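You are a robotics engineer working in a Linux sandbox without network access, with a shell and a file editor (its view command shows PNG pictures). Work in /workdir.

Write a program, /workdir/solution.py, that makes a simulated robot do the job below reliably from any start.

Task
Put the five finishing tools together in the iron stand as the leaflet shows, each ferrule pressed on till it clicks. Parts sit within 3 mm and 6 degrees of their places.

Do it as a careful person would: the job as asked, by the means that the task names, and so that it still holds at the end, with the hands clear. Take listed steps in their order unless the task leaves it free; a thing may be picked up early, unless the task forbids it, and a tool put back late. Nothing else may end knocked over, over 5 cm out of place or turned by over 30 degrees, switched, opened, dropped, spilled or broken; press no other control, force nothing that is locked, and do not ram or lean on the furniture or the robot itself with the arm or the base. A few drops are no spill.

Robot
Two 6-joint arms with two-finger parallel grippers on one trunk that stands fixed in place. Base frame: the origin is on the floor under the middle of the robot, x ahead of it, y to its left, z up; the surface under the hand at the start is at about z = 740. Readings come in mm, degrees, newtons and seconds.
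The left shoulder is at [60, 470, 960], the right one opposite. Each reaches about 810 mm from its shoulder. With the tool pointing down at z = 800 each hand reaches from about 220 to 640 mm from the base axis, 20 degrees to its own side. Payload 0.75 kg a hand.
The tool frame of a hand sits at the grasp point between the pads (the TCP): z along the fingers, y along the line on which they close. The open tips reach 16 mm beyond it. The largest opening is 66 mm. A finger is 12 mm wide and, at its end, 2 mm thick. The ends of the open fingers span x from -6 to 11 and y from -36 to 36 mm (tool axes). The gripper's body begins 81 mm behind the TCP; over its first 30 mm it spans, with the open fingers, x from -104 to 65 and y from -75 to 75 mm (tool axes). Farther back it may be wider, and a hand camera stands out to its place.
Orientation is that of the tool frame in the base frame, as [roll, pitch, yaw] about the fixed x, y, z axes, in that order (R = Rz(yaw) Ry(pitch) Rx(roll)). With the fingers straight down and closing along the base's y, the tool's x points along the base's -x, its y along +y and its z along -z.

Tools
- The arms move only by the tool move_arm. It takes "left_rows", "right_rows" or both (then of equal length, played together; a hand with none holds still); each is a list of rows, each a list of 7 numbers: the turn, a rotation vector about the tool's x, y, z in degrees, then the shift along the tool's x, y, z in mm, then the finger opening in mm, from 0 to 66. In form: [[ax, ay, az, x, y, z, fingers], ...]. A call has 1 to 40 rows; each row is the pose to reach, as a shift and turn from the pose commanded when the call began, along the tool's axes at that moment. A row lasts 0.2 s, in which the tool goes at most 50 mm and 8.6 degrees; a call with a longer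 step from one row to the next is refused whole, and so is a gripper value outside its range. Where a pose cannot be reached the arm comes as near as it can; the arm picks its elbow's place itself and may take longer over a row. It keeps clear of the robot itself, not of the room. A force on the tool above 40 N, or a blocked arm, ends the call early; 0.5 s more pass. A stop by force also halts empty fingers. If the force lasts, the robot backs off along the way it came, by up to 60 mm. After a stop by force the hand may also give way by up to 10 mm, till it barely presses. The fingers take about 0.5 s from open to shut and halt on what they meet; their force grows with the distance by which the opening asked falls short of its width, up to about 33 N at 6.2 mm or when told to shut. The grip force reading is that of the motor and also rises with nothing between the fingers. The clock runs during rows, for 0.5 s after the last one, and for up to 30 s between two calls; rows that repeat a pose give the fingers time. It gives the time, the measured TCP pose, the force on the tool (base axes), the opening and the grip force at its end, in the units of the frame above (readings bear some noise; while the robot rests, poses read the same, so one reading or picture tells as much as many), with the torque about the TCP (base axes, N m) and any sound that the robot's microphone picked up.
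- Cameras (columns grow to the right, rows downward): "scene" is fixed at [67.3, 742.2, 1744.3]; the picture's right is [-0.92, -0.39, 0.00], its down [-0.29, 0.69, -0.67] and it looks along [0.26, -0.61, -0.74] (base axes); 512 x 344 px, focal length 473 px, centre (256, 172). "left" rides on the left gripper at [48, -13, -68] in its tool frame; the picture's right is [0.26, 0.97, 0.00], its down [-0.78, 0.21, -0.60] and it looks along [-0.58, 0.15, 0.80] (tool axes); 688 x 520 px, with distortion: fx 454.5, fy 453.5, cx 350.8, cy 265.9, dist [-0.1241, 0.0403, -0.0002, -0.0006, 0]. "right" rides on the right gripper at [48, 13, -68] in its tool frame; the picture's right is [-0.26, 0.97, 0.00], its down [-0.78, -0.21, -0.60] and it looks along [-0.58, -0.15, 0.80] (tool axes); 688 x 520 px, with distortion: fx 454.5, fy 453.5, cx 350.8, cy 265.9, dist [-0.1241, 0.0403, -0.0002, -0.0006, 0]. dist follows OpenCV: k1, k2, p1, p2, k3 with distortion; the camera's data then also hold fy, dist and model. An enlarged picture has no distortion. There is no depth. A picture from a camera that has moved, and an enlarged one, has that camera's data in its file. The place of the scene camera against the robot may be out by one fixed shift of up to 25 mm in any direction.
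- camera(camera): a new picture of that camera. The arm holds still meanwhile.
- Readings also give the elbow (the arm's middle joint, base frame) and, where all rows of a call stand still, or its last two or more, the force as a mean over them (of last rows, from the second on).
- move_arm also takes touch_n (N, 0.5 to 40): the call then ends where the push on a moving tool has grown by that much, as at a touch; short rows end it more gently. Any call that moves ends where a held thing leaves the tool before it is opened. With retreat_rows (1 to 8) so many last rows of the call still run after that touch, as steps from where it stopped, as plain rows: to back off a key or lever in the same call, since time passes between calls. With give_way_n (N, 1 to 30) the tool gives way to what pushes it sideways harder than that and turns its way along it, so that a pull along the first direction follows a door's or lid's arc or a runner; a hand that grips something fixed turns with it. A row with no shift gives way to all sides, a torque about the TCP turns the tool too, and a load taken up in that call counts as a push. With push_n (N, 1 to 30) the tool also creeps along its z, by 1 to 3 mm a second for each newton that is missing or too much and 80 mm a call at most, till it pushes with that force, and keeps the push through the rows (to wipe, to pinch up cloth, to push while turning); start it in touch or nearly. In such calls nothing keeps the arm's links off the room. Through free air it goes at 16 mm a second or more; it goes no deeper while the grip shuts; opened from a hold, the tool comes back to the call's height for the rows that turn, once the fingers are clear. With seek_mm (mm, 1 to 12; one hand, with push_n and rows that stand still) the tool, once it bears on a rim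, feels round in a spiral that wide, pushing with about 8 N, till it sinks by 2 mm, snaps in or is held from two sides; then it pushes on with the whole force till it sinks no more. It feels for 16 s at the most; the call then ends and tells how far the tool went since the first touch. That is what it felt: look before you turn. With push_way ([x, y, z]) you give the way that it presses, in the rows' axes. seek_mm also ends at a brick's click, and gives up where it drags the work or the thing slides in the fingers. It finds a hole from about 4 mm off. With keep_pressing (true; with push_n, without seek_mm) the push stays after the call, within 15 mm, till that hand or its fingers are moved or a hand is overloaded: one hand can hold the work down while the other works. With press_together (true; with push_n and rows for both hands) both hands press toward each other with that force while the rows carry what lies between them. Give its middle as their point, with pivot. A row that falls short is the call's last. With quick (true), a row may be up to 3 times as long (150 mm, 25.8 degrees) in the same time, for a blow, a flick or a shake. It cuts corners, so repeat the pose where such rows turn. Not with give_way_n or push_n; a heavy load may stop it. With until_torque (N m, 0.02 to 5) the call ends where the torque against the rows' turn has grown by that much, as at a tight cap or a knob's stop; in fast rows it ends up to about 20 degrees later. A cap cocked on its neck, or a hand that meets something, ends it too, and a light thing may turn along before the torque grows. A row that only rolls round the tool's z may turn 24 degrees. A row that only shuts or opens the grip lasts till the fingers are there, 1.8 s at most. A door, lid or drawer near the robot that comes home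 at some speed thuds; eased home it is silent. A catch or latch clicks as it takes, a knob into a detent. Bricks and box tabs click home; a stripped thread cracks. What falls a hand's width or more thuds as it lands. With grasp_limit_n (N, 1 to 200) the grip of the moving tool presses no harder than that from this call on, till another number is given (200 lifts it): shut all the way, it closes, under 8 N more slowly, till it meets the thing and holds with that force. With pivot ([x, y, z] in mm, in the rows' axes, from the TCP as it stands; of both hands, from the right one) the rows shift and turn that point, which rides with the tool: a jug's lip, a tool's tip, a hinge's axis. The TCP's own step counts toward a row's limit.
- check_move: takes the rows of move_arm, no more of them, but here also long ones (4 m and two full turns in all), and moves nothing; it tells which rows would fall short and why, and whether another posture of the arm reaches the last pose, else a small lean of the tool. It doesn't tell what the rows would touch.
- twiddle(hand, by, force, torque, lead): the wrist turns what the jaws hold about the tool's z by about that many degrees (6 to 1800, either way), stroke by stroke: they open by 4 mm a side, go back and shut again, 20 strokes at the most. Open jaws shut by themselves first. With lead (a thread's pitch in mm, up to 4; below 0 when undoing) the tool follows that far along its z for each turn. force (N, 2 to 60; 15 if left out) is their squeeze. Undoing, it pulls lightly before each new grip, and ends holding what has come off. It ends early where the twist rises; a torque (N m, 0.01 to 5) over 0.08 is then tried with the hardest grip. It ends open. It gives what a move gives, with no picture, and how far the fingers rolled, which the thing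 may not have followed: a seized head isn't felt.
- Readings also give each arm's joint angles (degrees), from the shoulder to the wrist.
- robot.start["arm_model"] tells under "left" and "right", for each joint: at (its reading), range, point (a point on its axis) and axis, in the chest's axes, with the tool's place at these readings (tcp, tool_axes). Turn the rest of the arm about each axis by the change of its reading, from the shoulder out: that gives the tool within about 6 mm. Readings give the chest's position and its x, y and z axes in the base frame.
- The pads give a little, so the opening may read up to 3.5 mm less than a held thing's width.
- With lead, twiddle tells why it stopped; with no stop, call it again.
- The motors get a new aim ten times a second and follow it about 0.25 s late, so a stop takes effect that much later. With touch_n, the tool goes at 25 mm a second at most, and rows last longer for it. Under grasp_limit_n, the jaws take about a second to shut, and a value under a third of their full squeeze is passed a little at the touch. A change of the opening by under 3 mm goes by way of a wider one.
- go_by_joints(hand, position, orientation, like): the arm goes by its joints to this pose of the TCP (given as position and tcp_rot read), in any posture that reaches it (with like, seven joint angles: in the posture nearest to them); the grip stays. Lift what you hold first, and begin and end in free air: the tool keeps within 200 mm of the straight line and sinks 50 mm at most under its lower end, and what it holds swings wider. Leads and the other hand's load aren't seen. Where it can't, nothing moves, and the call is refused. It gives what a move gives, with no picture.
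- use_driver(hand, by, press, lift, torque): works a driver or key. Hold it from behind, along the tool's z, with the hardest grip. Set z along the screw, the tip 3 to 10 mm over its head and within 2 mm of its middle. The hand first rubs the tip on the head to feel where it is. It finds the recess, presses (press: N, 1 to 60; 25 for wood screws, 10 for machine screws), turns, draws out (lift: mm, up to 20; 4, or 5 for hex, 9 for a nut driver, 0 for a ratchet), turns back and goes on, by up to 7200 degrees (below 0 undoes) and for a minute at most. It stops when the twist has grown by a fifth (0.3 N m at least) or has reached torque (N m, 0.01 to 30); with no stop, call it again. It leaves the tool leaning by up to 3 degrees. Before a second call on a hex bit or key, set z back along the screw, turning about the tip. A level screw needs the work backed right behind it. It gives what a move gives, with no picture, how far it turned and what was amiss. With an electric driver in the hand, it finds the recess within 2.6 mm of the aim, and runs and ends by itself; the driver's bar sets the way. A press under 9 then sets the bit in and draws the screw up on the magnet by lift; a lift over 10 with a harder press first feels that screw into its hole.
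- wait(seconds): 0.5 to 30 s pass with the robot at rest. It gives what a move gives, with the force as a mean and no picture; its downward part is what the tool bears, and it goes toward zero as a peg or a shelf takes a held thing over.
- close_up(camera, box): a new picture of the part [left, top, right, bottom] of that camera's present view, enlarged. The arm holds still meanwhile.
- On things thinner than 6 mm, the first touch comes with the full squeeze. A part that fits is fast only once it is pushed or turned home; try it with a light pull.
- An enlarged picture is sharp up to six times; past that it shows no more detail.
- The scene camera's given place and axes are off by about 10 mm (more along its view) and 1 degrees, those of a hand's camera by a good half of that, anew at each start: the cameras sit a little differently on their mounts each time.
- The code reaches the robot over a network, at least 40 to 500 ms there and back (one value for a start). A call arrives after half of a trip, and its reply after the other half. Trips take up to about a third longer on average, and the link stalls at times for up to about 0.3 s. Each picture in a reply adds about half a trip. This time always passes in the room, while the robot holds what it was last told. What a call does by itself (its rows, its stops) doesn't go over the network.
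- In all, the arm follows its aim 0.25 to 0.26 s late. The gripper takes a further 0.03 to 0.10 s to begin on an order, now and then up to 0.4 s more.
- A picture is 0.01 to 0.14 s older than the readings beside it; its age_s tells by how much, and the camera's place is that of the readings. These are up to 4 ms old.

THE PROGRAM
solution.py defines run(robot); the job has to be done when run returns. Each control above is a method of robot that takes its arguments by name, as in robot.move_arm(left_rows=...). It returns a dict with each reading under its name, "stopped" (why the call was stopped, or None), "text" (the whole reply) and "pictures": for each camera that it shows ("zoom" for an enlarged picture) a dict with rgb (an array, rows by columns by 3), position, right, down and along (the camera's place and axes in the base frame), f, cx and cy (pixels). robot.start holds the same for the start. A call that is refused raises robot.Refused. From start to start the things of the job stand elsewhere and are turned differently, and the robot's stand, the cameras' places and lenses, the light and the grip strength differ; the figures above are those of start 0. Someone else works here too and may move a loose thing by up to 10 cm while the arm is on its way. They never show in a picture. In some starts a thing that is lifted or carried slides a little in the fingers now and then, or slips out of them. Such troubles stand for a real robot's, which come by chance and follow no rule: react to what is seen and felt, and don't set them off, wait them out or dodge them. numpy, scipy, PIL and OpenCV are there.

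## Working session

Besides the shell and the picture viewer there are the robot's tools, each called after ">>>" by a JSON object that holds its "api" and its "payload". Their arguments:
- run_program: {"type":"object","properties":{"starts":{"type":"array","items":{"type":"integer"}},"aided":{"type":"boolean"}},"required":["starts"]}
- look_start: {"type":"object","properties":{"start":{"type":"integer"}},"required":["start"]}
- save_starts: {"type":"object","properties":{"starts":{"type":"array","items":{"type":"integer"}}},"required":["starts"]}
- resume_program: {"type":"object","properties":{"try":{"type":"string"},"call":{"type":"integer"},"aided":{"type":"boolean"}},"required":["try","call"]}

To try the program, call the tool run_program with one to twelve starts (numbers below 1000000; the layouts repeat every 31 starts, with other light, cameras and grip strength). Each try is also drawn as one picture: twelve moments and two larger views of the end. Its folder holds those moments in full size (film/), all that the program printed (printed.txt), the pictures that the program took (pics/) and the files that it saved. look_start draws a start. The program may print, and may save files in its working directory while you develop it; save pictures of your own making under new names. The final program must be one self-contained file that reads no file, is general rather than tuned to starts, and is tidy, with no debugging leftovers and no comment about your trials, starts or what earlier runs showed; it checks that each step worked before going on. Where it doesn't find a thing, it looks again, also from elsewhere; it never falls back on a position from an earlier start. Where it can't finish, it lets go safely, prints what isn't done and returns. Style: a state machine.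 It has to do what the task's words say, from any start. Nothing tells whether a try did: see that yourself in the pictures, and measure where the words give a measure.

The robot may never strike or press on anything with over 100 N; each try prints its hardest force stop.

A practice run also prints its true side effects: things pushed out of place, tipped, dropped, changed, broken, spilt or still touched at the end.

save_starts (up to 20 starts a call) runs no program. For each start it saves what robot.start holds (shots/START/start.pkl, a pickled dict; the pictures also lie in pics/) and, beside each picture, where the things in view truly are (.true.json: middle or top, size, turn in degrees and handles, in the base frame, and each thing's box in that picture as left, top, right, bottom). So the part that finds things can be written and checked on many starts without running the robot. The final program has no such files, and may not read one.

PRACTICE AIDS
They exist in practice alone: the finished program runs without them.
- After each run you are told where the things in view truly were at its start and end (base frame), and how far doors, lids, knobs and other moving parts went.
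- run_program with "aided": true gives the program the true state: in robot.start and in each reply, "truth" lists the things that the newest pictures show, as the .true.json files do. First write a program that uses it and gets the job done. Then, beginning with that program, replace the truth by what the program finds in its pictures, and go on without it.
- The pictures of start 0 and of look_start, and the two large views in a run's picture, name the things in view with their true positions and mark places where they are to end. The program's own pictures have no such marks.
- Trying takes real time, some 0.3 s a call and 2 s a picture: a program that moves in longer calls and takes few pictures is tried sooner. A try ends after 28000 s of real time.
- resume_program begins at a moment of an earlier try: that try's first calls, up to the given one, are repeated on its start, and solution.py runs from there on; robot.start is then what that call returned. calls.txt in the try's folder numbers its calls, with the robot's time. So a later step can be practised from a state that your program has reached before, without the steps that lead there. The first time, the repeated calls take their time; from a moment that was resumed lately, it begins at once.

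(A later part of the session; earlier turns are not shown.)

```bash
cd /workdir; cat src/h_find.py
```

```text
# ---------------------------------------------------------------------------------------------------------------------
# Finding things that are not known yet
# ---------------------------------------------------------------------------------------------------------------------

COLOURS = [colour for colour, _ in TOOLS]
MAP_CORNER, MAP_SIZE = np.array([60.0, -480.0]), (780, 1100)      # 1 mm cells, rows along x
LEVELS = np.array([9, 14, 19, 24, 29, 35, 55, 77, 87, 91, 101, 119, 132, 200])
PLATFORM = 175                                                      # the robot's own platform reaches to this x
BACK = 570                                                          # up to this x no leaflet stands
WORK_AREA = np.array([[175, -400], [800, 540]])


def opened(mask, rows, columns=None):
    return cv2.morphologyEx(mask.view(np.uint8), cv2.MORPH_OPEN, np.ones((rows, columns or rows))).view(bool)


def closed(mask, size):
    return cv2.morphologyEx(mask.view(np.uint8), cv2.MORPH_CLOSE, np.ones((size, size))).view(bool)


def signed_distance(mask):
    outside, inside = (cv2.distanceTransform(side.astype(np.uint8), cv2.DIST_L2, 5) for side in (~mask, mask))
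    return np.minimum(outside, 500) - np.clip(inside - 1, 0, 500)


def in_work_area(points):
    return ((points[..., :2] > WORK_AREA[0]) & (points[..., :2] < WORK_AREA[1])).all(-1)


def explained(shot, grow):
    """The mask of the fingers and of all known things."""
    return np.any([shot.silhouette(thing, grow) for thing in [shot.fingers, *shot.things] if shot.may_show(thing)], 0)


def rings(shot, height, radii, mask, least):
    """The centres of level rings of some radii at a height, the clearest first."""
    corners = shot.on_level(shot.picture.size * np.array([[0, 0], [0, 1], [1, 0], [1, 1]]), height)[:, :2]
    low, high = np.maximum(corners.min(0), WORK_AREA[0]), np.minimum(corners.max(0), WORK_AREA[1])
    if (high - low).min() < 30:
        return []
    x, y = np.meshgrid(*map(np.arange, low, high))
    points = np.dstack([x, y, x * 0 + TABLE + height])
    pixels = shot.pixels(points)
    valid = shot.in_view(points) & (sample(mask.view(np.uint8), pixels) > 0)
    field = edge_field(sample(shot.picture.halved(0).tone, pixels)) * valid[..., None]
    offsets = np.stack(np.meshgrid(*[np.arange(-15.0, 16)] * 2), -1).reshape(-1, 2)
    band = sum(np.exp(-(norm(offsets) - radius) ** 2 / 1.2) for radius in radii)
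    kernel = (doubled(unit(offsets)) * (band / band.sum())[:, None]).reshape(31, 31, 2)
    score = sum(cv2.filter2D(field[..., k].astype(np.float32), -1, kernel[..., k]) for k in (0, 1))
    peaks = (score > least) & (score == cv2.dilate(score, np.ones((13, 13))))
    return points[peaks][np.argsort(-score[peaks])[:8]]


def blobs(shot, mask, least, most):
    """The patches of a mask whose area lies between two values (square mm), each as its pixels."""
    count, labels, stats, _ = cv2.connectedComponentsWithStats(closed(mask, 5).view(np.uint8))
    for k in np.flatnonzero(stats[1:, cv2.CC_STAT_AREA] > least) + 1:
        pixels = np.argwhere(labels == k)[:, ::-1]
        middle = shot.on_level(pixels.mean(0), 10)
        if least < len(pixels) / shot.scale(middle) ** 2 < most and in_work_area(middle):
            yield pixels


def best_fit(fits):
    return max(filter(None, fits), key=lambda fit: fit.agreement, default=None)


def try_poses(shot, kind, poses, give, count=2):
    """The best fit of a kind from a few of many rough poses; give is how far off they may be, in mm."""
    scored = [(shot.roughly(kind.shape, T), k) for k, T in enumerate(poses)] if len(poses) > count else None
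    chosen = [poses[k] for _, k in sorted(scored, reverse=True)[:count]] if scored else poses
    things = [Thing(kind, T) for T in chosen]
    return best_fit(shot.fit(thing, relative_doubt(shot.hand, thing) + thing.freedom * give ** 2 + spread(0.1, 0.1),
                             pinned=True) for thing in things)


def find_stand(shot):
    holes = rings(shot, STAND_HEIGHT - 1, [12.4], ~explained(shot, 2), 0.4)
    pairs = [(a, b) for a, b in itertools.combinations(holes, 2) if abs(norm(b - a) - 50) < 5]
    poses = [pose(rz(heading(b - a)), (*a[:2], TABLE)) @ pose(None, (-x, 0, 0))
             for a, b in pairs[:3] for x in SOCKETS[:-1]]
    fit = try_poses(shot, STAND, poses, 3, 3)
    if fit and fit.agreement > 0.6 and fit.shown > 0.55 and fit.shares["dark"] > 0.6:
        beyond = apply(fit.pose, [(x, y, STAND_HEIGHT) for x in (-150, 150) for y in (-15, 0, 15)])
        ends = [end[shot.in_view(end) & ~shot.hidden(end, [shot.fingers])] for end in (beyond[:3], beyond[3:])]
        rims = apply(fit.pose, [(x, 0, STAND_HEIGHT) for x in (-120, 120)])
        if any(len(end) > 1 and shot.shares(shot.pixels(end))["dark"] == 0 and shot.in_view(rim)
               and shot.shares(shot.pixels(rim[None]))["dark"] for end, rim in zip(ends, rims)):
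            yield fit


def lacquers(fit):
    return {colour: fit.shares[colour] * (0.5 if colour == "white" else 1) for colour in COLOURS}


def find_standing_handles(shot):
    wood = cv2.dilate((shot.painted("wood") & ~explained(shot, 2)).view(np.uint8), np.ones((7, 7))).view(bool)
    for top in rings(shot, HANDLE_LENGTH, [7.5, 3.4], wood, 0.3) if wood.any() else ():
        fit = try_poses(shot, HANDLE, [pose(None, (*top[:2], TABLE))], 1.5)
        if fit and fit.agreement > 0.58 and fit.whole > 0.5 and max(lacquers(fit).values()) > 0.13:
            yield fit


def steel(fit):
    return sum(fit.shares[name] for name in ("white", "table", "dark", "other")) > 0.85 and fit.shares["white"] > 0.12


def on_bare_table(shot, fit, share):
    """Whether the table shows round so much of a fit."""
    around = apply(fit.pose, fit.kind.shape.middle) + level(circle(fit.kind.shape.radius + 4), 0)
    around = around[shot.in_view(around) & ~shot.hidden(around, shot.poses)]
    return shot.shares(shot.pixels(around))["table"] > share


def find_standing_ferrules(shot):
    for top in rings(shot, 13.5, [9.85, 7.7], ~explained(shot, 2), 0.27):
        fit = try_poses(shot, FERRULE, [pose(None, (*top[:2], TABLE))], 1.5)
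        if fit and fit.agreement > 0.55 and fit.whole > 0.7 and steel(fit) and on_bare_table(shot, fit, 0.4):
            yield fit


def placed(shot, pixels, rests, shape, step):
    """Each of some rests, turned every so many degrees and set where a patch of the picture shows."""
    turned = [spin(2, turn) @ rest for rest in rests for turn in np.arange(0, 360, step) * DEG]
    spots = [shot.on_level((pixels.min(0) + pixels.max(0) + 2 * pixels.mean(0)) / 4, apply(T, shape.middle)[2] - TABLE)
             for T in turned]
    return [shifted(T, (*spot[:2], 0)) for T, spot in zip(turned, spots)]


def find_heads(shot, kinds, leaning):
    masks = shot.painted("yellow", "wood"), shot.painted("yellow"), shot.brass
    for pixels in (patch for mask in masks for patch in blobs(shot, mask & ~explained(shot, 2), 170, 1700)):
        around = cv2.convexHull(pixels)[:, 0] * 1.3 - 0.3 * pixels.mean(0)
        if shot.shares(around)["table"] < 0.2 or shot.shares(pixels)["yellow"] < 0.15:
            continue
        fits = [try_poses(shot, kind, placed(shot, pixels, kind.rests, kind.shape, 15), 3, 1 + (kind.fold == 0))
                for kind in kinds]
        if leaning and max((fit.agreement for fit in fits if fit), default=0) < 0.6:
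            for kind in leaning:
                rolls = np.arange(0, 360 / kind.fold, 30) * DEG if kind.fold else [0]
                tilts = np.arange(30, 131, 20) * DEG
                rests = [resting(kind.shape, ry(tilt) @ rz(roll)) for tilt in tilts for roll in rolls]
                fits.append(try_poses(shot, kind, placed(shot, pixels, rests, kind.shape, 20), 6, 4))
        fit = best_fit(fits)
        if fit and fit.agreement > 0.55 and fit.whole > 0.7 and fit.shares["yellow"] + fit.shares["wood"] > 0.5:
            if shot.misfit(fit.kind.shape, fit.pose) < 0.14:
                yield fit


def find_lying_handles(shot, colours):
    for colour in colours:
        for pixels in blobs(shot, shot.painted(colour, "wood") & ~explained(shot, 2), 700, 3500):
            fit = try_poses(shot, HANDLE, placed(shot, pixels, HANDLE.rests[1:], HANDLE.shape, 8), 3)
            if fit and fit.agreement > 0.6 and fit.whole > 0.6 and fit.shares[colour] > 0.4:
                yield fit


def find_lying_ferrules(shot):
    for pixels in blobs(shot, shot.painted("white", "dark", "other") & ~explained(shot, 2), 50, 700):
        fit = try_poses(shot, FERRULE, placed(shot, pixels, FERRULE.rests[1:], FERRULE.shape, 20)[:9], 3, 3)
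        if fit and fit.agreement > 0.55 and fit.whole > 0.7 and steel(fit) and on_bare_table(shot, fit, 0.5):
            yield fit


def base_line(paper, x, y):
    """How far ahead the leaflets' common base line is at each y: the line that most of their front lies on."""
    front, along = x[paper.argmax(0)][paper.any(0)], y[paper.any(0)]
    support, start, slope = max((np.exp(-((front - start - slope * along) / 4) ** 2).sum(), start, slope)
                                for slope in np.arange(-0.3, 0.31, 0.005) for start in range(530, 760, 2))
    return start + slope * y - 4 if support > 70 else y * 0 + BACK


class Chart:
    """What else stands on the table, carved from pictures: low clutter, and the leaflets and the wall at the back."""

    def __init__(self, shots=()):
        self.clutter = np.full(MAP_SIZE, 101, np.uint8)
        paper = np.broadcast_to(np.arange(MAP_SIZE[0])[:, None] + MAP_CORNER[0] > BACK, MAP_SIZE)
        if shots:
            self.clutter, paper = self.carve(shots)
        self.clutter[:int(PLATFORM - MAP_CORNER[0])] = 101
        self.wall = signed_distance(paper)
        self.bulky = opened(self.clutter > 0, 19)
        self.blocks = []
        tall = opened((self.clutter > 20) & ~paper, 25).view(np.uint8)
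        for outline in cv2.findContours(tall, cv2.RETR_EXTERNAL, cv2.CHAIN_APPROX_SIMPLE)[0]:
            middle, sizes, turn = cv2.minAreaRect(outline)
            if 0.8 * np.prod(sizes) < cv2.contourArea(outline) < 15000:
                corners = cv2.boxPoints((middle, np.subtract(sizes, 5), turn))[:, ::-1] + MAP_CORNER
                shape = Shape().solid(level(corners, TABLE), level(corners, TABLE + 25))
                self.blocks.append(Thing(Kind("block", shape), np.eye(4)))

    def clear(self, thing):
        """Small clutter where a known thing lies is that thing itself, or its shadow."""
        near = np.zeros(MAP_SIZE, np.uint8)
        cv2.circle(near, np.rint(thing.middle[:2] - MAP_CORNER).astype(int)[::-1], 30, 1, -1)
        self.clutter[near.view(bool) & ~self.bulky] = 0

    @staticmethod
    def carve(shots):
        views = []
        for shot in shots:
            shot.hand.q, q = shot.q, shot.hand.q
            shot.settle()
            table = opened(shot.painted("table"), 3)
            marks = np.where(table, 1, np.where(shot.painted("white"), 6, 2)) * ~explained(shot, 4)
            views.append((shot, marks.astype(np.uint8)))
            shot.hand.q = q

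        def marks_at(points):
            result = np.zeros(len(points), np.uint8)
            for shot, marks in views:
                some = np.flatnonzero(shot.in_view(points))
                result[some] |= sample(marks, shot.pixels(points[some]), cv2.INTER_NEAREST)
            return result

        cells = np.stack(np.mgrid[0.5:MAP_SIZE[0]:2, 0.5:MAP_SIZE[1]:2], -1) + MAP_CORNER
        ground = marks_at(level(cells.reshape(-1, 2), TABLE + 2)).reshape(cells.shape[:2])
        solid = opened(ground % 4 == 2, 3)
        heights = np.zeros(solid.shape, np.uint8)
        for top in LEVELS[LEVELS < 30]:
            heights[solid] = top
            solid[solid] = marks_at(level(cells[solid], TABLE + top)) % 2 == 0
        paper = Chart.leaflets(ground, cells[:, 0, 0], cells[0, :, 1])
        return [layer.repeat(2, 0).repeat(2, 1) for layer in (heights, paper)]

    @staticmethod
    def leaflets(ground, x, y):
        """The cells under the leaflets and the wall: all behind the base line where no table is to be seen."""
        white = opened(closed(ground == 6, 3), 5, 21) & (np.cumsum(ground % 2, 0) > 20) & (x[:, None] > 520)
        line = base_line(white, x, y)
        table = closed(opened(ground % 2 == 1, 3), 31)
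        before = (x[:, None] > line - 200) & (x[:, None] < line)
        elsewhere = ((ground > 0) & before).sum(0) > 4 * (table & before).sum(0) + 20       # past the table's end
        paper = opened((x[:, None] > line + 100 * elsewhere) & (white | ~table), 5, 11)
        return np.logical_or.accumulate(paper, 0)


# ---------------------------------------------------------------------------------------------------------------------
# The world: all that the pictures have told
# ---------------------------------------------------------------------------------------------------------------------

class World:
    def __init__(self, robot):
        self.belief = Belief()
        self.hands = [Hand(robot, side, self.belief) for side in SHOULDERS]
        self.things = []
        self.label_evidence = 0.0
        self.chart = Chart()

    def all(self, kind, colour=None):
        return [thing for thing in self.things if thing.kind is kind and colour in (None, thing.colour)]

    @property
    def stand(self):
        return next(iter(self.all(STAND)), None)

    @property
    def stand_known(self):
        return self.stand is not None and self.label_evidence > 1.5

    def forget(self, thing):
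        self.things.remove(thing)
        self.belief.remove(thing)
        self.label_evidence *= thing.kind is not STAND

    def put(self, thing, T, give, holder=None, fitted=False):
        """Notes that a thing has been taken up, set down or fitted, at a pose that may be off by so much freedom."""
        thing.holder, thing.fitted = holder, fitted
        thing.local = inv(holder.tool()) @ T if holder else T
        thing.misses, thing.failed_grips = 0, []
        self.belief.reset(thing, thing.freedom * give ** 2)

    def draw_chart(self, shots):
        self.chart = Chart(shots)
        for thing in self.things:
            self.chart.clear(thing)

    def anchor(self):
        """From now on the stand counts as the fixed point, and all else is in doubt against it."""
        self.belief.update(lambda: (np.zeros(6), self.stand.rows(self.belief)), np.linalg.inv(spread(0.02, 0.01)))

    def digest(self, hand, data):
        """Brings the belief up to date with a picture."""
        shot = Shot(hand, data, self.things, self.chart.blocks)
        hand.note_view()
        shot.settle()
        if hand.finger_views < 3 and not hand.load:
            hand.finger_views += bool(self.track(shot, shot.fingers))
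        order = sorted(self.things, key=lambda thing: (thing.misses, thing.hits < 2, -thing.kind.shape.radius))
        shot.fits = {thing: self.track(shot, thing) for thing in order if shot.may_show(thing)}
        for thing in order:
            if thing.misses >= min(thing.hits, 2) and thing.loose:
                self.forget(thing)
        shot.settle()
        if shot.fits.get(self.stand):
            self.read_label(shot)
        return shot

    def track(self, shot, thing):
        """Finds a known thing in a picture where it was, or else near it if it fits clearly better there."""
        doubt = 2 * relative_doubt(shot.hand, thing) + spread(0.15, 0.15)
        fit = shot.fit(thing, doubt + slack_of(thing) * 0.3 ** 2, 2)
        if thing is shot.hand.load:
            fit = self.follow_swing(shot, thing, fit, doubt)
        if not fit or not fit.telling:
            return None
        for give in () if thing is shot.fingers else (3.5, 7) if thing.holder else (3.5,):
            wider = None if fit.good else shot.fit(thing, doubt + slack_of(thing) * give ** 2, 2)
            if wider and wider.good and wider.agreement > fit.agreement + 0.1:
                fit = wider
        if fit.good or thing.holder and fit.agreement > 0.4:
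            self.absorb(shot, thing, fit)
            return fit
        covered = thing.loose and thing.hits > 1 and fit.shares["table"] < 0.3
        plain = fit.whole > (0.3 if thing.holder else 0.6) and fit.count > 50
        thing.misses += plain and fit.agreement < 0.42 and not covered
        return None

    def follow_swing(self, shot, part, fit, doubt):
        """Where a held part fits poorly, tries it swung between the fingers: by a little, and then by any angle."""
        for enough, most, give, gain in ((0.82, 2, 0.6, 0.04), (0.5, 16, 1.5, 0.14)):
            agreement = max(fit.agreement if fit and fit.telling else 0, 0.42)
            if agreement < enough:
                twins = map(part.swung, np.arange(-most, most + 1) * give * 7 * DEG)
                fits = [shot.fit(twin, doubt + slack_of(part) * give ** 2, 2, instead=part) for twin in twins]
                best = best_fit(other for other in fits if other and other.telling)
                if best and best.agreement > agreement + gain:
                    fit, part.local = best, inv(part.holder.tool()) @ best.expected
                    self.belief.loosen(part, part.freedom * give ** 2)
        return fit

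    def absorb(self, shot, thing, fit):
        """Updates the belief by a fit. What is too surprising is put down to the thing having given."""
        gives = [0, 0.2, 0.5, 1.2, 3, 7] if thing in self.things else [0]
        surprises = [fit.surprise(shot.hand, thing, slack_of(thing) * give ** 2) for give in gives]
        k = next(k for k, surprise in enumerate(surprises) if surprise < max(18, surprises[-1] + 10))
        if gives[k]:
            self.belief.loosen(thing, thing.freedom * gives[k] ** 2)
        self.belief.update(fit.observer(shot.hand, thing), fit.information / max(surprises[k] / 12, 1))
        thing.hits, thing.misses = thing.hits + 1, 0
        if thing.kind is HANDLE:
            thing.likeness = {colour: thing.likeness.get(colour, 0) + share for colour, share in lacquers(fit).items()}
            thing.colour = max(thing.likeness, key=thing.likeness.get)
        shot.settle()

    def read_label(self, shot):
        """Turns the stand's frame so that the label is where it belongs."""
        stand = self.stand
        for sign, T in ((1, stand.pose), (-1, stand.pose @ spin(2, np.pi))):
            points = apply(T, LABEL)
            facing = -unit(shot.eye - points.mean(0)) @ T[:3, 1]
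            points = points[shot.in_view(points) & ~shot.hidden(points, shot.screens(stand, T))]
            if facing * shot.scale(T[:3, 3]) > 0.35 and len(points) > 15:
                light = sample(shot.picture.tone, shot.pixels(points)).mean(-1)
                beside = apply(T, LABEL + [44, 0, 0])
                beside = beside[shot.in_view(beside) & ~shot.hidden(beside, shot.screens(stand, T))]
                if len(beside) > 10:
                    contrast = np.median(light) - np.median(sample(shot.picture.tone, shot.pixels(beside)).mean(-1))
                    self.label_evidence += sign * np.clip(contrast / 25 - 1, -1, 1)
        if self.label_evidence < 0:
            stand.local, self.label_evidence = stand.local @ spin(2, np.pi), -self.label_evidence

    def identify(self, shot, head):
        """Weighs which motif a head bears and takes the likeliest. What looks like none of them is no head."""
        T, fits = head.pose, {}
        if shot.hidden(apply(T, level(circle(10, 12), 48)), shot.screens(head, T)).mean() > 0.3:
            return
        for kind in HEADS.values():
            rolls = [T @ spin(2, roll) for roll in np.arange(0, 360 / (kind.fold or 360), 12) * DEG]
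            options = sorted(rolls, key=lambda option: -shot.roughly(kind.shape, option))[:2]
            if head.loose:
                rests = [spin(2, heading(T[:3, 2])) @ rest for rest in kind.rests if abs(rest[2, 2] - T[2, 2]) < 0.3]
                options = options[:2 - len(rests)] + [
                    shifted(rest, (apply(T, 30 * UP) - apply(rest, 30 * UP)) * [1, 1, 0]) for rest in rests]
            doubt = relative_doubt(shot.hand, head) + spread(1.2, 4)
            fits[kind] = best_fit(shot.fit(Thing(kind, option), doubt, instead=head) for option in options)
        if not all(fit and fit.shown > 0.45 for fit in fits.values()):
            return
        if max(fit.agreement for fit in fits.values()) < 0.45:
            if not head.close_looks and head.loose:
                self.forget(head)
            return
        for kind, fit in fits.items():
            likeness = fit.agreement - 2 * shot.misfit(kind.shape, fit.pose, instead=head)
            head.likeness[kind] = head.likeness.get(kind, 0) + likeness * min(shot.scale(head.middle), 6)
        claims = {other.kind: other.lead for other in self.things if other.close_looks and other is not head}
        best = max(head.likeness, key=lambda kind: head.likeness[kind] - min(claims.get(kind, 0) / 3, 1.5))
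        head.close_looks += 1
        if best is not head.kind:
            head.kind, head.local = best, head.local @ inv(T) @ fits[best].expected
            self.belief.loosen(head, spread(1.2, 4))
            self.absorb(shot, head, fits[best])

    def discover(self, shot, thorough=False):
        """Adds what a picture shows beyond the known things."""
        colours = [colour for colour in COLOURS if not self.all(HANDLE, colour)]
        heads = [kind for kind in HEADS.values() if not self.all(kind)]
        finders = [find_stand(shot) if not self.stand else (), find_standing_handles(shot),
                   find_lying_handles(shot, colours) if thorough else (),
                   find_heads(shot, HEADS.values(), heads if thorough else []), find_standing_ferrules(shot),
                   find_lying_ferrules(shot) if thorough and len(self.all(FERRULE)) < 5 else ()]
        for fit in itertools.chain(*finders):
            thing = Thing(fit.kind, fit.expected)
            if all(norm(other.middle - thing.middle) > 9 for other in self.things):
                self.things.append(thing)
                self.belief.add(thing, thing.freedom * 5 ** 2 + spread((60, 60, 0), (0, 0, 10)))
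                self.absorb(shot, thing, fit)
                self.chart.clear(thing)
```

```bash
cd /workdir; cat src/j_skill.py; cat src/i_plan.py
```

```text
# ---------------------------------------------------------------------------------------------------------------------
# Skills: looking, travelling, picking up, setting down and fitting, with one hand at a time
# ---------------------------------------------------------------------------------------------------------------------

class Mishap(Exception):
    """Something went otherwise than planned, so the job takes stock anew."""


ROUGH, FAIR = tolerance(2, 2.5, 3, 4), tolerance(0.9, 0.8, 1.8, 2.5)
HOVER, DIP, MOST_DIPS = 2.9, 4.2, 12        # a part is lined up so high over a mouth, then aimed so deep below it


def excess(error):
    """The largest share of a weighted miss: aside, in height, in tilt or in turn."""
    return max(norm(error[:2]), abs(error[2]), norm(error[3:5]), abs(error[5]))


def squared(kind, tool, T):
    """The pose that a part at T takes when the fingers shut on it: centred between them, and square to them."""
    local = inv(tool) @ T
    axis = local[:3, 2]
    grip = local[:3, 3] + axis * np.clip((PINCH - local[:3, 3]) @ axis, 0, 2 * kind.shape.middle[2])
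    return tool @ pose(turn_onto(axis, unit(axis * [1, 0, 1])), grip * [1, 0, 1]) @ pose(None, -grip) @ local


def likeliest_spot(misses, capture):
    """How far aside of its believed place a mouth is best sought, given the spots at which dips have missed it."""
    spots = np.dstack(np.meshgrid(*[np.linspace(-3, 3, 31) * capture] * 2))
    chance = (1 + (norm(spots) / (0.8 * capture)) ** 2) ** -2.5
    for miss in misses:
        chance *= 1 - 0.7 * np.exp(-(norm(spots - miss) / capture) ** 4)
    return np.r_[spots.reshape(-1, 2)[cv2.GaussianBlur(chance, (0, 0), 4).argmax()], 0]


class Worker:
    def __init__(self, robot):
        self.robot = robot
        self.world = World(robot)
        self.hands = self.world.hands
        self.hand = self.hands[0]
        self.hint = None            # where something was last known to be before it went missing

    def obstacles(self, *without):
        return Obstacles([thing for thing in self.world.things if not thing.holder and thing not in without],
                         self.world.chart)

    # Looking

    def look(self, thorough=False):
        side = self.hand.side
        shot = self.world.digest(self.hand, self.robot.camera(camera=side)["pictures"][side])
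        self.world.discover(shot, thorough)
        return shot

    def look_closely(self, point, radius):
        """Takes an enlarged picture of so many mm round a point, as far as that is in view."""
        hand, lens = self.hand, self.hand.lens
        point = apply(inv(hand.camera()), point)
        half = np.clip(radius * lens.focal[0] / max(point[2], 40) / lens.size[1], 0.09, 0.4) * lens.size
        middle = np.clip(lens.project(point), half, lens.size - half)
        box = np.rint([*middle - half, *middle + half]).astype(int).tolist()
        return self.world.digest(hand, self.robot.close_up(camera=hand.side, box=box)["pictures"]["zoom"])

    def study(self, head):
        """Looks closely at a head to tell its motif. Tells whether it is still taken to be what it was."""
        kind = head.kind
        shot = self.look_closely(head.middle, 36)
        if head in self.world.things:
            self.world.identify(shot, head)
        return head in self.world.things and head.kind is kind

    def go_to_view(self, point, distance, toward=-UP):
        """Brings the camera of the handier hand to where it sees a point. Tells whether one could."""
        obstacles = self.obstacles()
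        hands = [self.hand] if self.hand.load else self.hands
        views = [(*plan_view(hand, obstacles, point, distance, unit(toward)), hand) for hand in hands]
        q, cost, hand = min(views, key=lambda view: view[1] + 1.0 * (view[2] is not self.hand))
        if np.isfinite(cost):
            self.use(hand)
            self.travel(q, None if hand.load else OPEN)
        return np.isfinite(cost)

    # Moving

    def verify(self, done):
        """Raises a mishap where a move was stopped or the load is gone."""
        hand = self.hand
        if not done:
            hand.regain(10 * (hand.tool()[2, :3] if hand.load else -UP))
            raise Mishap("the move was stopped")
        if hand.slipped:
            raise Mishap("the part slipped out")

    def use(self, hand):
        if hand is not self.hand:
            self.travel(PARKED)
            self.hand = hand

    def travel(self, q, opening=None):
        hand = self.hand
        balls = gripper_balls(max(hand.width, opening or 0))
        if hand.load:
            balls = np.r_[balls, load_balls(hand.load.kind, hand.load.local)]
        path = plan_path(hand, self.obstacles(), q, balls) if within_limits(q) else None
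        if path is None:
            raise Mishap("there is no way")
        legs = [[via] for via, before in zip(path, [hand.q, *path]) if norm(via - before) > 1e-6]
        if opening is not None and len(legs) > 1 and opening != hand.opening:
            self.verify(hand.follow(legs[:1]))
            legs = legs[1:]
        hand.opening = hand.opening if opening is None else opening
        self.verify(hand.follow(legs))

    def glide(self, tool):
        """Goes straight to a tool pose near by."""
        start = self.hand.tool()
        path = self.hand.joints(np.array([nudged(start, gap(start, tool) * share) for share in (1 / 3, 2 / 3, 1)]))
        if not within_limits(path, -2 * DEG).all():
            raise Mishap("that is out of reach")
        self.verify(self.hand.follow([path], 12))

    def miss(self, tool, point):
        """The nudge about a point (tool frame) that would bring the tool to a pose."""
        return gap(self.hand.tool() @ pose(None, point), tool @ pose(None, point))

    def steer(self, tool, point, weights, tries):
        """Nudges the tool till its weighted miss of a pose is small."""
        hand, distances = self.hand, []
        for _ in range(tries):
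            error = weights @ self.miss(tool, point)
            if excess(error) < 1:
                return
            distances.append(norm(self.miss(tool, point)[:3]))
            if len(distances) > 2 and min(distances[-3:]) > max(5, 0.7 * distances[-3]):
                hand.trim = np.zeros(6)
                raise Mishap("the hand is held up")
            self.verify(hand.nudge(cheapest_change(weights @ hand.motion(apply(hand.tool(), point)), error)))

    def approach(self, tool, point, way, stations, tolerances=ROUGH):
        """Closes in on a tool pose along a direction, making good the miss at each of some distances short of it."""
        for left in stations:
            via = shifted(tool, -way * left)
            if norm(self.miss(via, point)[:3]) > 7:
                self.glide(via)
            self.steer(via, point, np.diag(1 / (ROUGH if left else tolerances)), 4 if left else 10)

    def back_off(self):
        start = self.hand.tool()
        for distance in (7, 20, BACK_OFF):
            if within_limits(self.hand.joints(backed(start, distance))):
                self.glide(backed(start, distance))

    def rise(self, *heights):
        start = self.hand.tool()
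        for height in heights:
            if within_limits(self.hand.joints(shifted(start, height * UP))):
                self.glide(shifted(start, height * UP))

    # Picking up and setting down

    def room_at(self, tool, obstacles, opening):
        """The room that is left at a tool pose and on the way to it."""
        way = np.array([backed(tool, distance) for distance in (0, 10, 22, 37)])
        return obstacles.room(way, gripper_balls(opening)).min()

    def widest(self, tool, part, narrowest):
        """As wide an opening as leaves room."""
        obstacles, lowest = self.obstacles(part), headroom(tool, gripper_balls(0)) - 1
        for opening in narrowest + np.array([12, 8, 4]):
            if self.room_at(tool, obstacles, opening) > 3 and headroom(tool, gripper_balls(opening)) > lowest:
                return opening
        return narrowest

    def confirm(self, part, grasp, planned):
        """Looks whether a part is still where its grasp was planned."""
        self.hint = part.middle
        if not (self.look().fits.get(part) or self.look_closely(part.middle, 45).fits.get(part)):
            part.misses += 1
            raise Mishap("the part is not to be seen")
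        drift = gap(planned, part.pose @ grasp)
        if norm(drift[:3]) > 5 or norm(drift[3:]) > 7 * DEG:
            part.failed_grips = part.failed_grips[:-1]
            raise Mishap("the part has moved")

    def grip(self, part, pick):
        """Goes to a part, makes sure that it is still there and shuts the fingers on it. Tells where it was."""
        self.use(pick.hand)
        hand, kind, planned = self.hand, part.kind, part.pose @ pick.grasp
        part.failed_grips.append(planned)
        opening = self.widest(planned, part, pick.span + 6)
        room = self.room_at(planned, self.obstacles(part), opening)
        self.travel(hand.joints(backed(planned, BACK_OFF)), opening)
        self.confirm(part, pick.grasp, planned)
        if kind.name in HEADS and part.loose and not self.study(part):
            raise Mishap("it is another head")
        clear = np.clip(22 - apply(inv(pick.grasp), kind.shape.corners)[:, 2].min(), 8, BACK_OFF)
        self.approach(part.pose @ pick.grasp, PINCH, planned[:3, 2], [clear])
        self.confirm(part, pick.grasp, planned)
        tool = part.pose @ pick.grasp
        if self.room_at(tool, self.obstacles(part), opening) < min(room, 0) - 4:
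            raise Mishap("something is in the way")
        tool = shifted(tool, UP * max(0, 0.3 - headroom(tool, gripper_balls(pick.width))))
        stations = [left for left in (18, 5) if left < clear - 4] + [0]
        self.approach(tool, PINCH, tool[:3, 2], stations, kind.grip_tolerance)
        self.verify(hand.set_fingers(0))
        if abs(hand.width + 1.5 - pick.width) > min(3.5, 0.4 * pick.width):
            self.verify(hand.set_fingers(opening))
            raise Mishap("the fingers missed the part")
        hand.load, source = part, part.pose
        self.world.put(part, squared(kind, hand.tool(), source), 1.5, holder=hand)
        return source

    def push_aside(self, part, shove):
        """Slides a part over the table with the shut fingers."""
        self.use(shove.hand)
        hand, planned = self.hand, part.pose @ shove.grasp
        self.travel(hand.joints(backed(planned, BACK_OFF)), 30)
        self.look()
        start = part.pose @ shove.grasp
        if part.misses or norm(gap(planned, start)[:3]) > 5:
            raise Mishap("the part has moved")
        self.verify(hand.set_fingers(1))
        self.approach(start, PINCH, start[:3, 2], [25, 8, 0], FAIR)
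        self.hint = apply(shove.result, part.kind.shape.middle)
        self.world.forget(part)
        way = unit(shove.stroke)
        self.approach(shifted(start, shove.stroke), PINCH, way, np.arange(0, norm(shove.stroke), 6)[::-1])
        self.glide(shifted(hand.tool(), 4 * (UP - way)))
        self.back_off()
        self.verify(hand.set_fingers(30))

    def let_go(self, T, give, fitted=False):
        hand, part = self.hand, self.hand.load
        opening = self.widest(hand.tool(), part, hand.width + 7.5)
        hand.load = None
        self.world.put(part, T, give, fitted=fitted)
        self.hint = part.middle
        self.verify(hand.set_fingers(opening))
        self.back_off()

    def set_down(self, rest):
        """Lowers the held part onto the table till it goes no farther, and lets go of it."""
        hand, part = self.hand, self.hand.load
        tool = lambda: rest @ inv(part.local)
        off = lambda: part.middle - apply(rest, part.kind.shape.middle)
        self.travel(hand.joints(shifted(tool(), 22 * UP)))
        self.look()
        low = min(headroom(tool(), gripper_balls(hand.width)), 0)
        self.approach(shifted(tool(), -low * UP), apply(part.local, part.kind.shape.middle), -UP, (8, 2.5))
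        for _ in range(3):
            if off()[2] + low < -0.5 or self.press(tool(), off()[2] + low + 1.5, FAIR) < 0.5:
                break
        self.let_go(shifted(rest, off() * [1, 1, 0]), 2.5)

    def press(self, tool, step, tolerances):
        """Pushes the held part down by a step, on the upright line through a tool pose. Tells how far it went."""
        hand, part = self.hand, self.hand.load
        before = part.pose[2, 3]
        error = self.miss(tool, part.local[:3, 3])
        error[2] = -step
        J = hand.motion(part.pose[:3, 3])
        self.verify(hand.nudge(cheapest_change(J / tolerances[:, None], error / tolerances), False))
        return before - part.pose[2, 3]

    # Fitting

    def look_at_joint(self, mouth):
        """Looks how the held part stands to the mouth that it is to enter."""
        part = self.hand.load
        radius = 22 if part.kind is FERRULE else 40
        if part.kind is HANDLE or not self.look_closely(mouth[:3, 3] + 0.3 * radius * UP, radius).fits.get(part):
            self.look()
        if part.misses > 2:
            raise Mishap("the held part is not to be seen")

    def enter(self, place):
        """Lines the held part up just over its place and dips it, time and again, till it goes in."""
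        hand, part = self.hand, self.hand.load
        kind = part.kind
        tolerances = tolerance(0.22 + 0.44 * kind.capture, 1.9, 2, 2.5 if kind.fold else 15)
        mouth = lambda: place() @ pose(None, kind.depth * UP)
        tool = lambda shift: shifted(mouth(), shift) @ inv(part.local)
        off = lambda: (part.pose - mouth())[:3, 3]
        self.approach(tool(0 * UP), part.local[:3, 3], -UP, [11])
        if kind is FERRULE:
            self.look_at_joint(mouth())
        self.approach(tool(0 * UP), part.local[:3, 3], -UP, [5])
        misses = []
        for _ in range(MOST_DIPS):
            self.look_at_joint(mouth())
            aside = likeliest_spot(misses, kind.capture)
            dip = hand.motion(part.pose[:3, 3])[:3, 1]          # the shoulder alone dips the most steadily
            weights = np.diag(1 / tolerances)
            weights[:2, 2] = -dip[:2] / dip[2] / tolerances[:2]
            self.steer(tool(aside + dip / dip[2] * HOVER), part.local[:3, 3], weights, 10)
            self.verify(hand.nudge(np.eye(6)[1] * -(off()[2] + DIP) / dip[2], False))
            spot = off()[:2]
            if off()[2] > -2 and (norm(spot - aside[:2]) < 1.3 * kind.capture or abs(off()[2]) > 1):
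                self.press(tool(np.r_[spot, 0]), 3.5, tolerances / [1, 1, 2, 1, 1, 1])
            if off()[2] < -2:
                return
            misses.append(spot)
            self.verify(hand.nudge(np.eye(6)[1] * (HOVER + 0.5 - off()[2]) / dip[2], False))
        raise Mishap("the part does not go in")

    def push_home(self, place):
        """Pushes the held part down till it sits, and a ferrule till it has clicked."""
        hand, part = self.hand, self.hand.load
< truncated lines 309-450 >
...ests = np.concatenate([alike(kind, rest)[::1 if kind.fold else 4] for rest in kind.rests[:-1]])
    return headroom(rests[:, None] @ grasps, gripper_balls(kind.width - 1)).max(0) > -1.3


class Pick:
    """The best grasp of a part, counting what it then costs to fit it or to set it down again.
    It is sought at random, and in a tight place ever more closely round the best finds."""

    def __init__(self, hands, obstacles, part, fits=NO_FIT, count=3000):
        self.cost, self.hand, self.obstacles, self.part = np.inf, None, obstacles, part
        relay_cost = RELAY_COST + 4 * part.relays
        for hand, fit in zip(hands, fits):
            self.search(hand, part.kind, fit, relay_cost, count)
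        for hand, fit in zip(hands, NO_FIT):
            if part.kind.name in HEADS and self.cost > relay_cost + 6:
                self.search(hand, TANGS[part.kind.name], fit, relay_cost + 5, count)

    def search(self, hand, kind, fit, relay_cost, count):
        T, chance = self.part.pose, np.random.default_rng(count)
        tilt, side = chance.uniform(0, 1.25, count), chance.normal(heading(T[:3, 3] - hand.base[:3, 3]), 0.8, count)
        way = (spin(2, side) @ spin(1, np.pi - tilt))[:, :3, 2] @ T[:3, :3]
        cant = chance.choice([0, 0, 0.3, 0.7], count) * chance.uniform(-1, 1, count)
        roll = chance.integers(0, 2, count) * np.pi + cant
        angles = np.c_[np.arccos(-way[:, 2]), roll, np.arctan2(way[:, 1], way[:, 0])]
        for blur in np.array([12, 8, 5, 3, 1]) * DEG:
            best = self.best_of(angles, 2 * blur, hand, kind, fit, relay_cost)
            if self.cost < relay_cost + 2 or not len(best):
                break
            angles = chance.normal(best.repeat(60, 0), blur)

    def best_of(self, angles, apart, hand, kind, fit, relay_cost):
        """Keeps the best of some grasps, each given by its lean, roll and heading. Tells good ones that lie apart."""
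        lean, roll, around = angles.T
        flip, cant = (np.cos(roll) < 0).astype(int), wrap(roll, np.pi)
        grasps = kind.grasp(lean, roll, around)
        tools, askew = self.part.pose @ grasps, abs(grasps[:, 2, 1])
        row = abs(lean[:, None] - kind.leans).argmin(1)
        onward = fit[row, flip, np.round(around / HEADINGS[1]).astype(int) % len(HEADINGS)] + 25 * abs(cant)
        relay = relay_cost + 3 * abs(lean - kind.natural_lean)
        direct = (abs(lean - kind.leans[row]) < 4 * DEG) & (onward < relay)
        onward = np.where(direct, onward, relay) + 10 * askew + aversion(self.part, tools)
        able = (lean > kind.lean_range[0]) & (lean < kind.lean_range[1]) & (askew < kind.most_askew)
        spans, costs = kind.width + 3.5 * np.digitize(askew, [0.08, 0.3]), np.full(len(angles), np.inf)
        for span in np.unique(spans):
            some = np.flatnonzero(able & (spans == span) & (onward < min(self.cost, costs.min() + 3)))
            least = max(-10, 0.5 - self.cost / 12)
            costs[some] = gripping_cost(hand, self.obstacles, tools[some], span, least) + onward[some]
            some = some[costs[some].argsort()]
            some, costs[some[150:]] = some[:150], np.inf
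            square = kind.grasp(lean[some], flip[some] * np.pi, around[some])
            costs[some[kind.fouls(square, kind.width + 0.8) | kind.fouls(grasps[some], span + 4)]] = np.inf
            costs[some] += 25 * ~(direct[some] | restable(kind, square))
        order = costs.argsort()
        k = order[0]
        if costs[k] < self.cost:
            self.cost, self.hand, self.grasp, self.width, self.span = costs[k], hand, grasps[k], kind.width, spans[k]
        best = order[np.sort(np.unique(np.round(angles[order] / apart), axis=0, return_index=True)[1])[:16]]
        return angles[best[np.isfinite(costs[best])]]


class Shove:
    """The best of many random strokes of the shut fingers over the table that push a part to where it can be taken."""

    STEP, LONGEST, LIFT = 2.0, 80, 2.5

    def __init__(self, hands, obstacles, part, count=30000):
        self.cost, self.obstacles, self.part = np.inf, obstacles, part
        self.body = load_balls(part.kind, np.eye(4))
        outcomes = {}
        for hand in hands:
            for cost, tool, stroke, T in self.strokes(hand, count):
                key = (*np.round(apply(T, 30 * UP)[:2] / 8), round(heading((T @ inv(part.pose))[:2, 0]) / 0.25))
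                cost -= 0.15 * min(obstacles.distance(apply(T, part.kind.grip * UP)[None])[0] - 45, 0)
                outcomes[key] = min(outcomes.get(key, (np.inf,)), (cost, hand, tool, stroke, T), key=lambda way: way[0])
        for cost, hand, tool, stroke, T in sorted(outcomes.values(), key=lambda way: way[0])[:150]:
            cost += 0.4 * self.scatter(tool, stroke) if cost + RELAY_COST < self.cost else np.inf
            if cost + RELAY_COST < self.cost:
                cost += min(Pick(hands, obstacles, Thing(part.kind, T), count=1500).cost, 30 - 0.1 * norm(stroke))
                if cost < self.cost:
                    self.cost, self.hand, self.stroke, self.result = cost, hand, stroke, T
                    self.grasp = inv(part.pose) @ tool

    def starts(self, hand, count):
        """Tool poses just over the table beside the part, with their costs."""
        part, chance = self.part, np.random.default_rng(count)
        side = chance.normal(heading(part.middle - hand.base[:3, 3]), 0.7, count)
        tools = spin(2, side) @ spin(1, np.pi - chance.uniform(0, 1.1, count)) @ spin(2, chance.uniform(-3, 3, count))
        aside = chance.uniform(-1, 1, (count, 3)) * (part.kind.shape.radius + 15)
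        tools[:, :3, 3] = part.middle + aside - tools[:, :3, :3] @ PINCH
        tools[:, 2, 3] += self.LIFT - headroom(tools, gripper_balls(0))
        tools = tools[abs(self.contact(tools, part.pose)[0] + 7) < 4.5]
        for distance in (8, 18):
            tools = tools[self.contact(backed(tools, distance), part.pose)[0] < -2.5]
        costs = reach_cost(hand, self.obstacles, tools, 0, 1.0)
        chosen = np.flatnonzero(np.isfinite(costs))[:500]
        return tools[chosen], costs[chosen]

    def strokes(self, hand, count):
        """Feasible strokes: the cost of each, the tool's pose at its start, its shift, and the part's pose after it."""
        part, body, obstacles = self.part, self.body, self.obstacles
        tools, costs = (np.repeat(each, 20, 0) for each in self.starts(hand, count))
        ways = np.tile(level(circle(1, 20), 0), (len(tools) // 20, 1))
        poses = np.tile(part.pose, (len(tools), 1, 1))
        able = np.flatnonzero((self.contact(tools, poses)[1] * ways).sum(1) > 0)
        tight = min(obstacles.room(part.pose, body), 0) - 3
        for length in np.arange(1, self.LONGEST / self.STEP + 1) * self.STEP:
            now = spin(2, np.zeros(len(able)), ways[able] * length) @ tools[able]
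            depth, normal, point = self.contact(now, poses[able])
            poses[able] = self.pushed(poses[able], depth, normal, point, ways[able])
            fine = np.where(depth > 0, abs(normal[:, 2]) < 0.75, (depth > -1) | (length < 18))
            fine &= (obstacles.room(now, gripper_balls(0)) > 1) & (obstacles.room(poses[able], body) > tight)
            fine &= np.isfinite(strain(hand.joints(now)))
            for k in able[fine & (depth > 0)] if length % 6 == 0 else ():
                yield 0.2 * costs[k] + 0.02 * length, tools[k], ways[k] * length, poses[k].copy()
            able = able[fine]

    def scatter(self, tool, stroke):
        """By how many mm the outcomes of a stroke differ if the part lies a little to one side or the other."""
        way, corners = unit(stroke), self.part.kind.shape.corners
        poses = np.array([shifted(self.part.pose, aside * np.cross(UP, way)) for aside in (-2.5, 2.5)])
        for length in np.arange(0, norm(stroke), self.STEP) + self.STEP:
            poses = self.pushed(poses, *self.contact(np.array([shifted(tool, way * length)] * 2), poses), way)
        return max(norm(apply(poses[0], corners) - apply(poses[1], corners)).max() - 8, 0)

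    def contact(self, tools, poses):
        """How deep the shut fingers reach into the part's balls, and the normal and the place of that touch."""
        body = self.body
        centres = apply(inv(tools) @ poses, body[:, :3])
        beyond = centres @ SHUT_FINGERS[:, :3].T + SHUT_FINGERS[:, 3]
        depths = body[:, 3] - np.where(beyond.max(-1) > 0, norm(np.maximum(beyond, 0)), beyond.max(-1))
        rows, deepest = np.arange(len(tools)), depths.argmax(1)
        normals = unit(np.exp(np.minimum(beyond[rows, deepest], 20) / 1.5) @ SHUT_FINGERS[:, :3])
        points = centres[rows, deepest] - normals * body[deepest, 3:]
        turned = lambda vectors: np.einsum("nij,nj->ni", tools[:, :3, :3], vectors)
        return depths[rows, deepest], turned(normals), turned(points) + tools[:, :3, 3]

    def pushed(self, poses, depths, normals, points, ways):
        """How the part slides and turns on the table as fingers that hardly slip push it out of their way."""
        kind = self.part.kind
        pivots = apply(poses, kind.shape.middle * (1.4 if kind.name in HEADS else 1))
        along = unit(unit(normals * [1, 1, 0]) + ways)
        moves = along * (np.maximum(depths, 0) / np.maximum((along * normals).sum(1), 0.5))[:, None]
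        levers = np.cross(UP, points - pivots) / (0.7 * kind.shape.radius)
        turns = (levers * moves).sum(1) / (1 + norm(levers) ** 2)
        shifts = moves - levers * turns[:, None]
        return spin(2, turns / (0.7 * kind.shape.radius), pivots + shifts) @ spin(2, 0 * turns, -pivots) @ poses


def cheapest(cost, count):
    """A mask of the few lowest finite costs."""
    return np.isfinite(cost) & (cost <= np.partition(cost.ravel(), count - 1)[count - 1])


def free_spots(obstacles, count):
    """Places on the table, within reach of the hands, with room round them."""
    spots = np.array([(x, y) for x in range(260, 500, 15) for y in range(-240, 300, 15)], float)
    room = obstacles.gaps[cell_of(spots), 0].astype(float)
    score = np.minimum(room, 60) - 0.03 * abs(spots[:, 1]) - 0.02 * abs(spots[:, 0] - 350)
    for _ in range(count):
        spot = spots[score.argmax()]
        if score.max() > 20:
            yield spot
        score[norm(spots - spot) < 70] = 0


def resting_costs(hand, obstacles, kind, rests, grasps):
    """The cost of each grasp at each pose on the table, for each of the turns that look alike."""
    turns = alike(kind, np.eye(4))
    tools = rests[:, None, None] @ turns[:, None] @ grasps
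    skew = abs(tools[..., 2, 1]) + (tools[..., 2, 2] > -0.2)
    able = skew < skew.min(1, keepdims=True) + 0.1
    able[:, np.arange(len(turns)) % 3 > 0] &= len(turns) < len(HEADINGS) or kind.name in HEADS
    cost = np.full(able.shape, np.inf)
    cost[able] = gripping_cost(hand, obstacles, tools[able], kind.width, 1.0)
    return cost


def plan_relay(hands, hand, now, later, kind, grasp, fits):
    """Where to set a held part down, so that a hand can fit it later: the cost, and the part's pose."""
    head = kind.name in HEADS
    rests = np.array([spin(2, turn, (*spot, 0)) @ rest for spot in free_spots(now, 8)
                      for rest in kind.rests[:-1] for turn in (HEADINGS[::3] if head else [0])]).reshape(-1, 4, 4)
    down = resting_costs(hand, now, kind, rests, grasp[None])[..., 0]
    able = np.isfinite(down.min(1))
    if not able.any():
        return np.inf, None
    rests, down = rests[able], down[able]
    tools = kind.rests[0] @ alike(kind, np.eye(4))[:, None, None, None] @ kind.grasps
    skew = (abs(tools[..., 2, 1]) + (tools[..., 2, 2] > -0.2)).min(0)
    distinct = np.arange(len(HEADINGS)) < len(HEADINGS) // (kind.fold or len(HEADINGS))
    onward = np.full(len(rests), 20.0)
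    for other, fit in zip(hands, fits):
        chosen = cheapest(np.where(distinct, fit + 10 * skew ** 2, np.inf), 6)
        cost = resting_costs(other, later, kind, rests, kind.grasps[chosen]).min(1) + fit[chosen]
        onward = np.minimum(onward, cost.min(1, initial=np.inf))
    best = (down.min(1) + onward).argmin()
    return down[best].min() + onward[best], alike(kind, rests[best])[down[best].argmin()]


def plan_view(hand, obstacles, point, distance, toward):
    """A posture from which the camera sees a point between the fingers, about along a direction; and its cost."""
    tilt, side, roll = np.meshgrid(np.arange(-32, 81, 8) * DEG, np.arange(-75, 76, 25) * DEG, np.arange(-2, 3) * 0.7)
    radial = heading(point - hand.base[:3, 3])
    tools = (spin(2, radial + side, point) @ spin(1, np.pi - tilt) @ spin(2, roll)).reshape(-1, 4, 4)
    eye = hand.mount[:3, 3]
    sight = unit(np.array([6, 0, 28]) - eye)
    tools = tools @ pose(None, -eye - distance * sight)
    q = hand.joints(tools)
    cost = 0.2 * strain(q) + 8 * (1 - tools[:, :3, :3] @ sight @ toward) + 0.1 * norm(q - hand.q)
    able = np.isfinite(cost)
    balls = gripper_balls(OPEN)
    room = np.minimum(obstacles.room(tools[able], balls), headroom(tools[able], balls))
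    cost[able] += np.where(room > 15, 0, np.inf)
    best = np.where(np.isfinite(cost), cost, np.inf).argmin()
    return q[best], cost[best] if np.isfinite(cost[best]) else np.inf


def plan_path(hand, obstacles, goal, balls):
    """Joint waypoints to a posture, as low as leaves room; near its ends the path may be as tight as they are."""
    def room(q):
        tools = hand.frames(q)[-1]
        return np.minimum(obstacles.room(tools, balls), headroom(tools, balls)), tools[..., :3, 3]

    ends = np.array([hand.q, goal])
    end_room, end_points = room(ends)

    def shortfall(a, b):
        left, points = room(np.linspace(a, b, int(abs(b - a) @ [55, 55, 40, 20, 20, 10]) + 3))
        wanted = (end_room - 2 + 0.12 * norm(points[:, None] - end_points)).min(1, initial=14)
        return max((wanted - left).max(), 0)

    def raised(q):
        T = hand.tool(q)
        inward = unit((hand.base - T)[:3, 3] * [1, 1, 0])
        steps = [(30, 0), (60, 0), (95, 0), (95, 50), (135, 0), (135, 60), (190, 60), (190, 140)]
        vias = [(up + back / 2, hand.joints(shifted(T, up * UP + back * inward))) for up, back in steps]
        return [(0, q, 0)] + [(cost, via, shortfall(q, via)) for cost, via in vias if within_limits(via)]

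    pairs = sorted(itertools.product(raised(hand.q), raised(goal)), key=lambda pair: pair[0][0] + pair[1][0])
    best = (np.inf, None)
    for detour in (0, 0.3, 0.6, 1):
        for (_, a, short_a), (_, b, short_b) in pairs[::-4 if detour else 1]:
            if max(short_a, short_b) < best[0]:
                middle = (a + b) / 2
                middle[1:5] += detour * (PARKED - middle)[1:5]
                path = [a, middle, b] if detour else [a, b]
                short = max(short_a, short_b, *map(shortfall, path, path[1:]))
                best = min(best, (short, [*path, goal]), key=lambda option: option[0])
                if short == 0:
                    return best[1]
    return best[1] if best[0] < 10 else None
```

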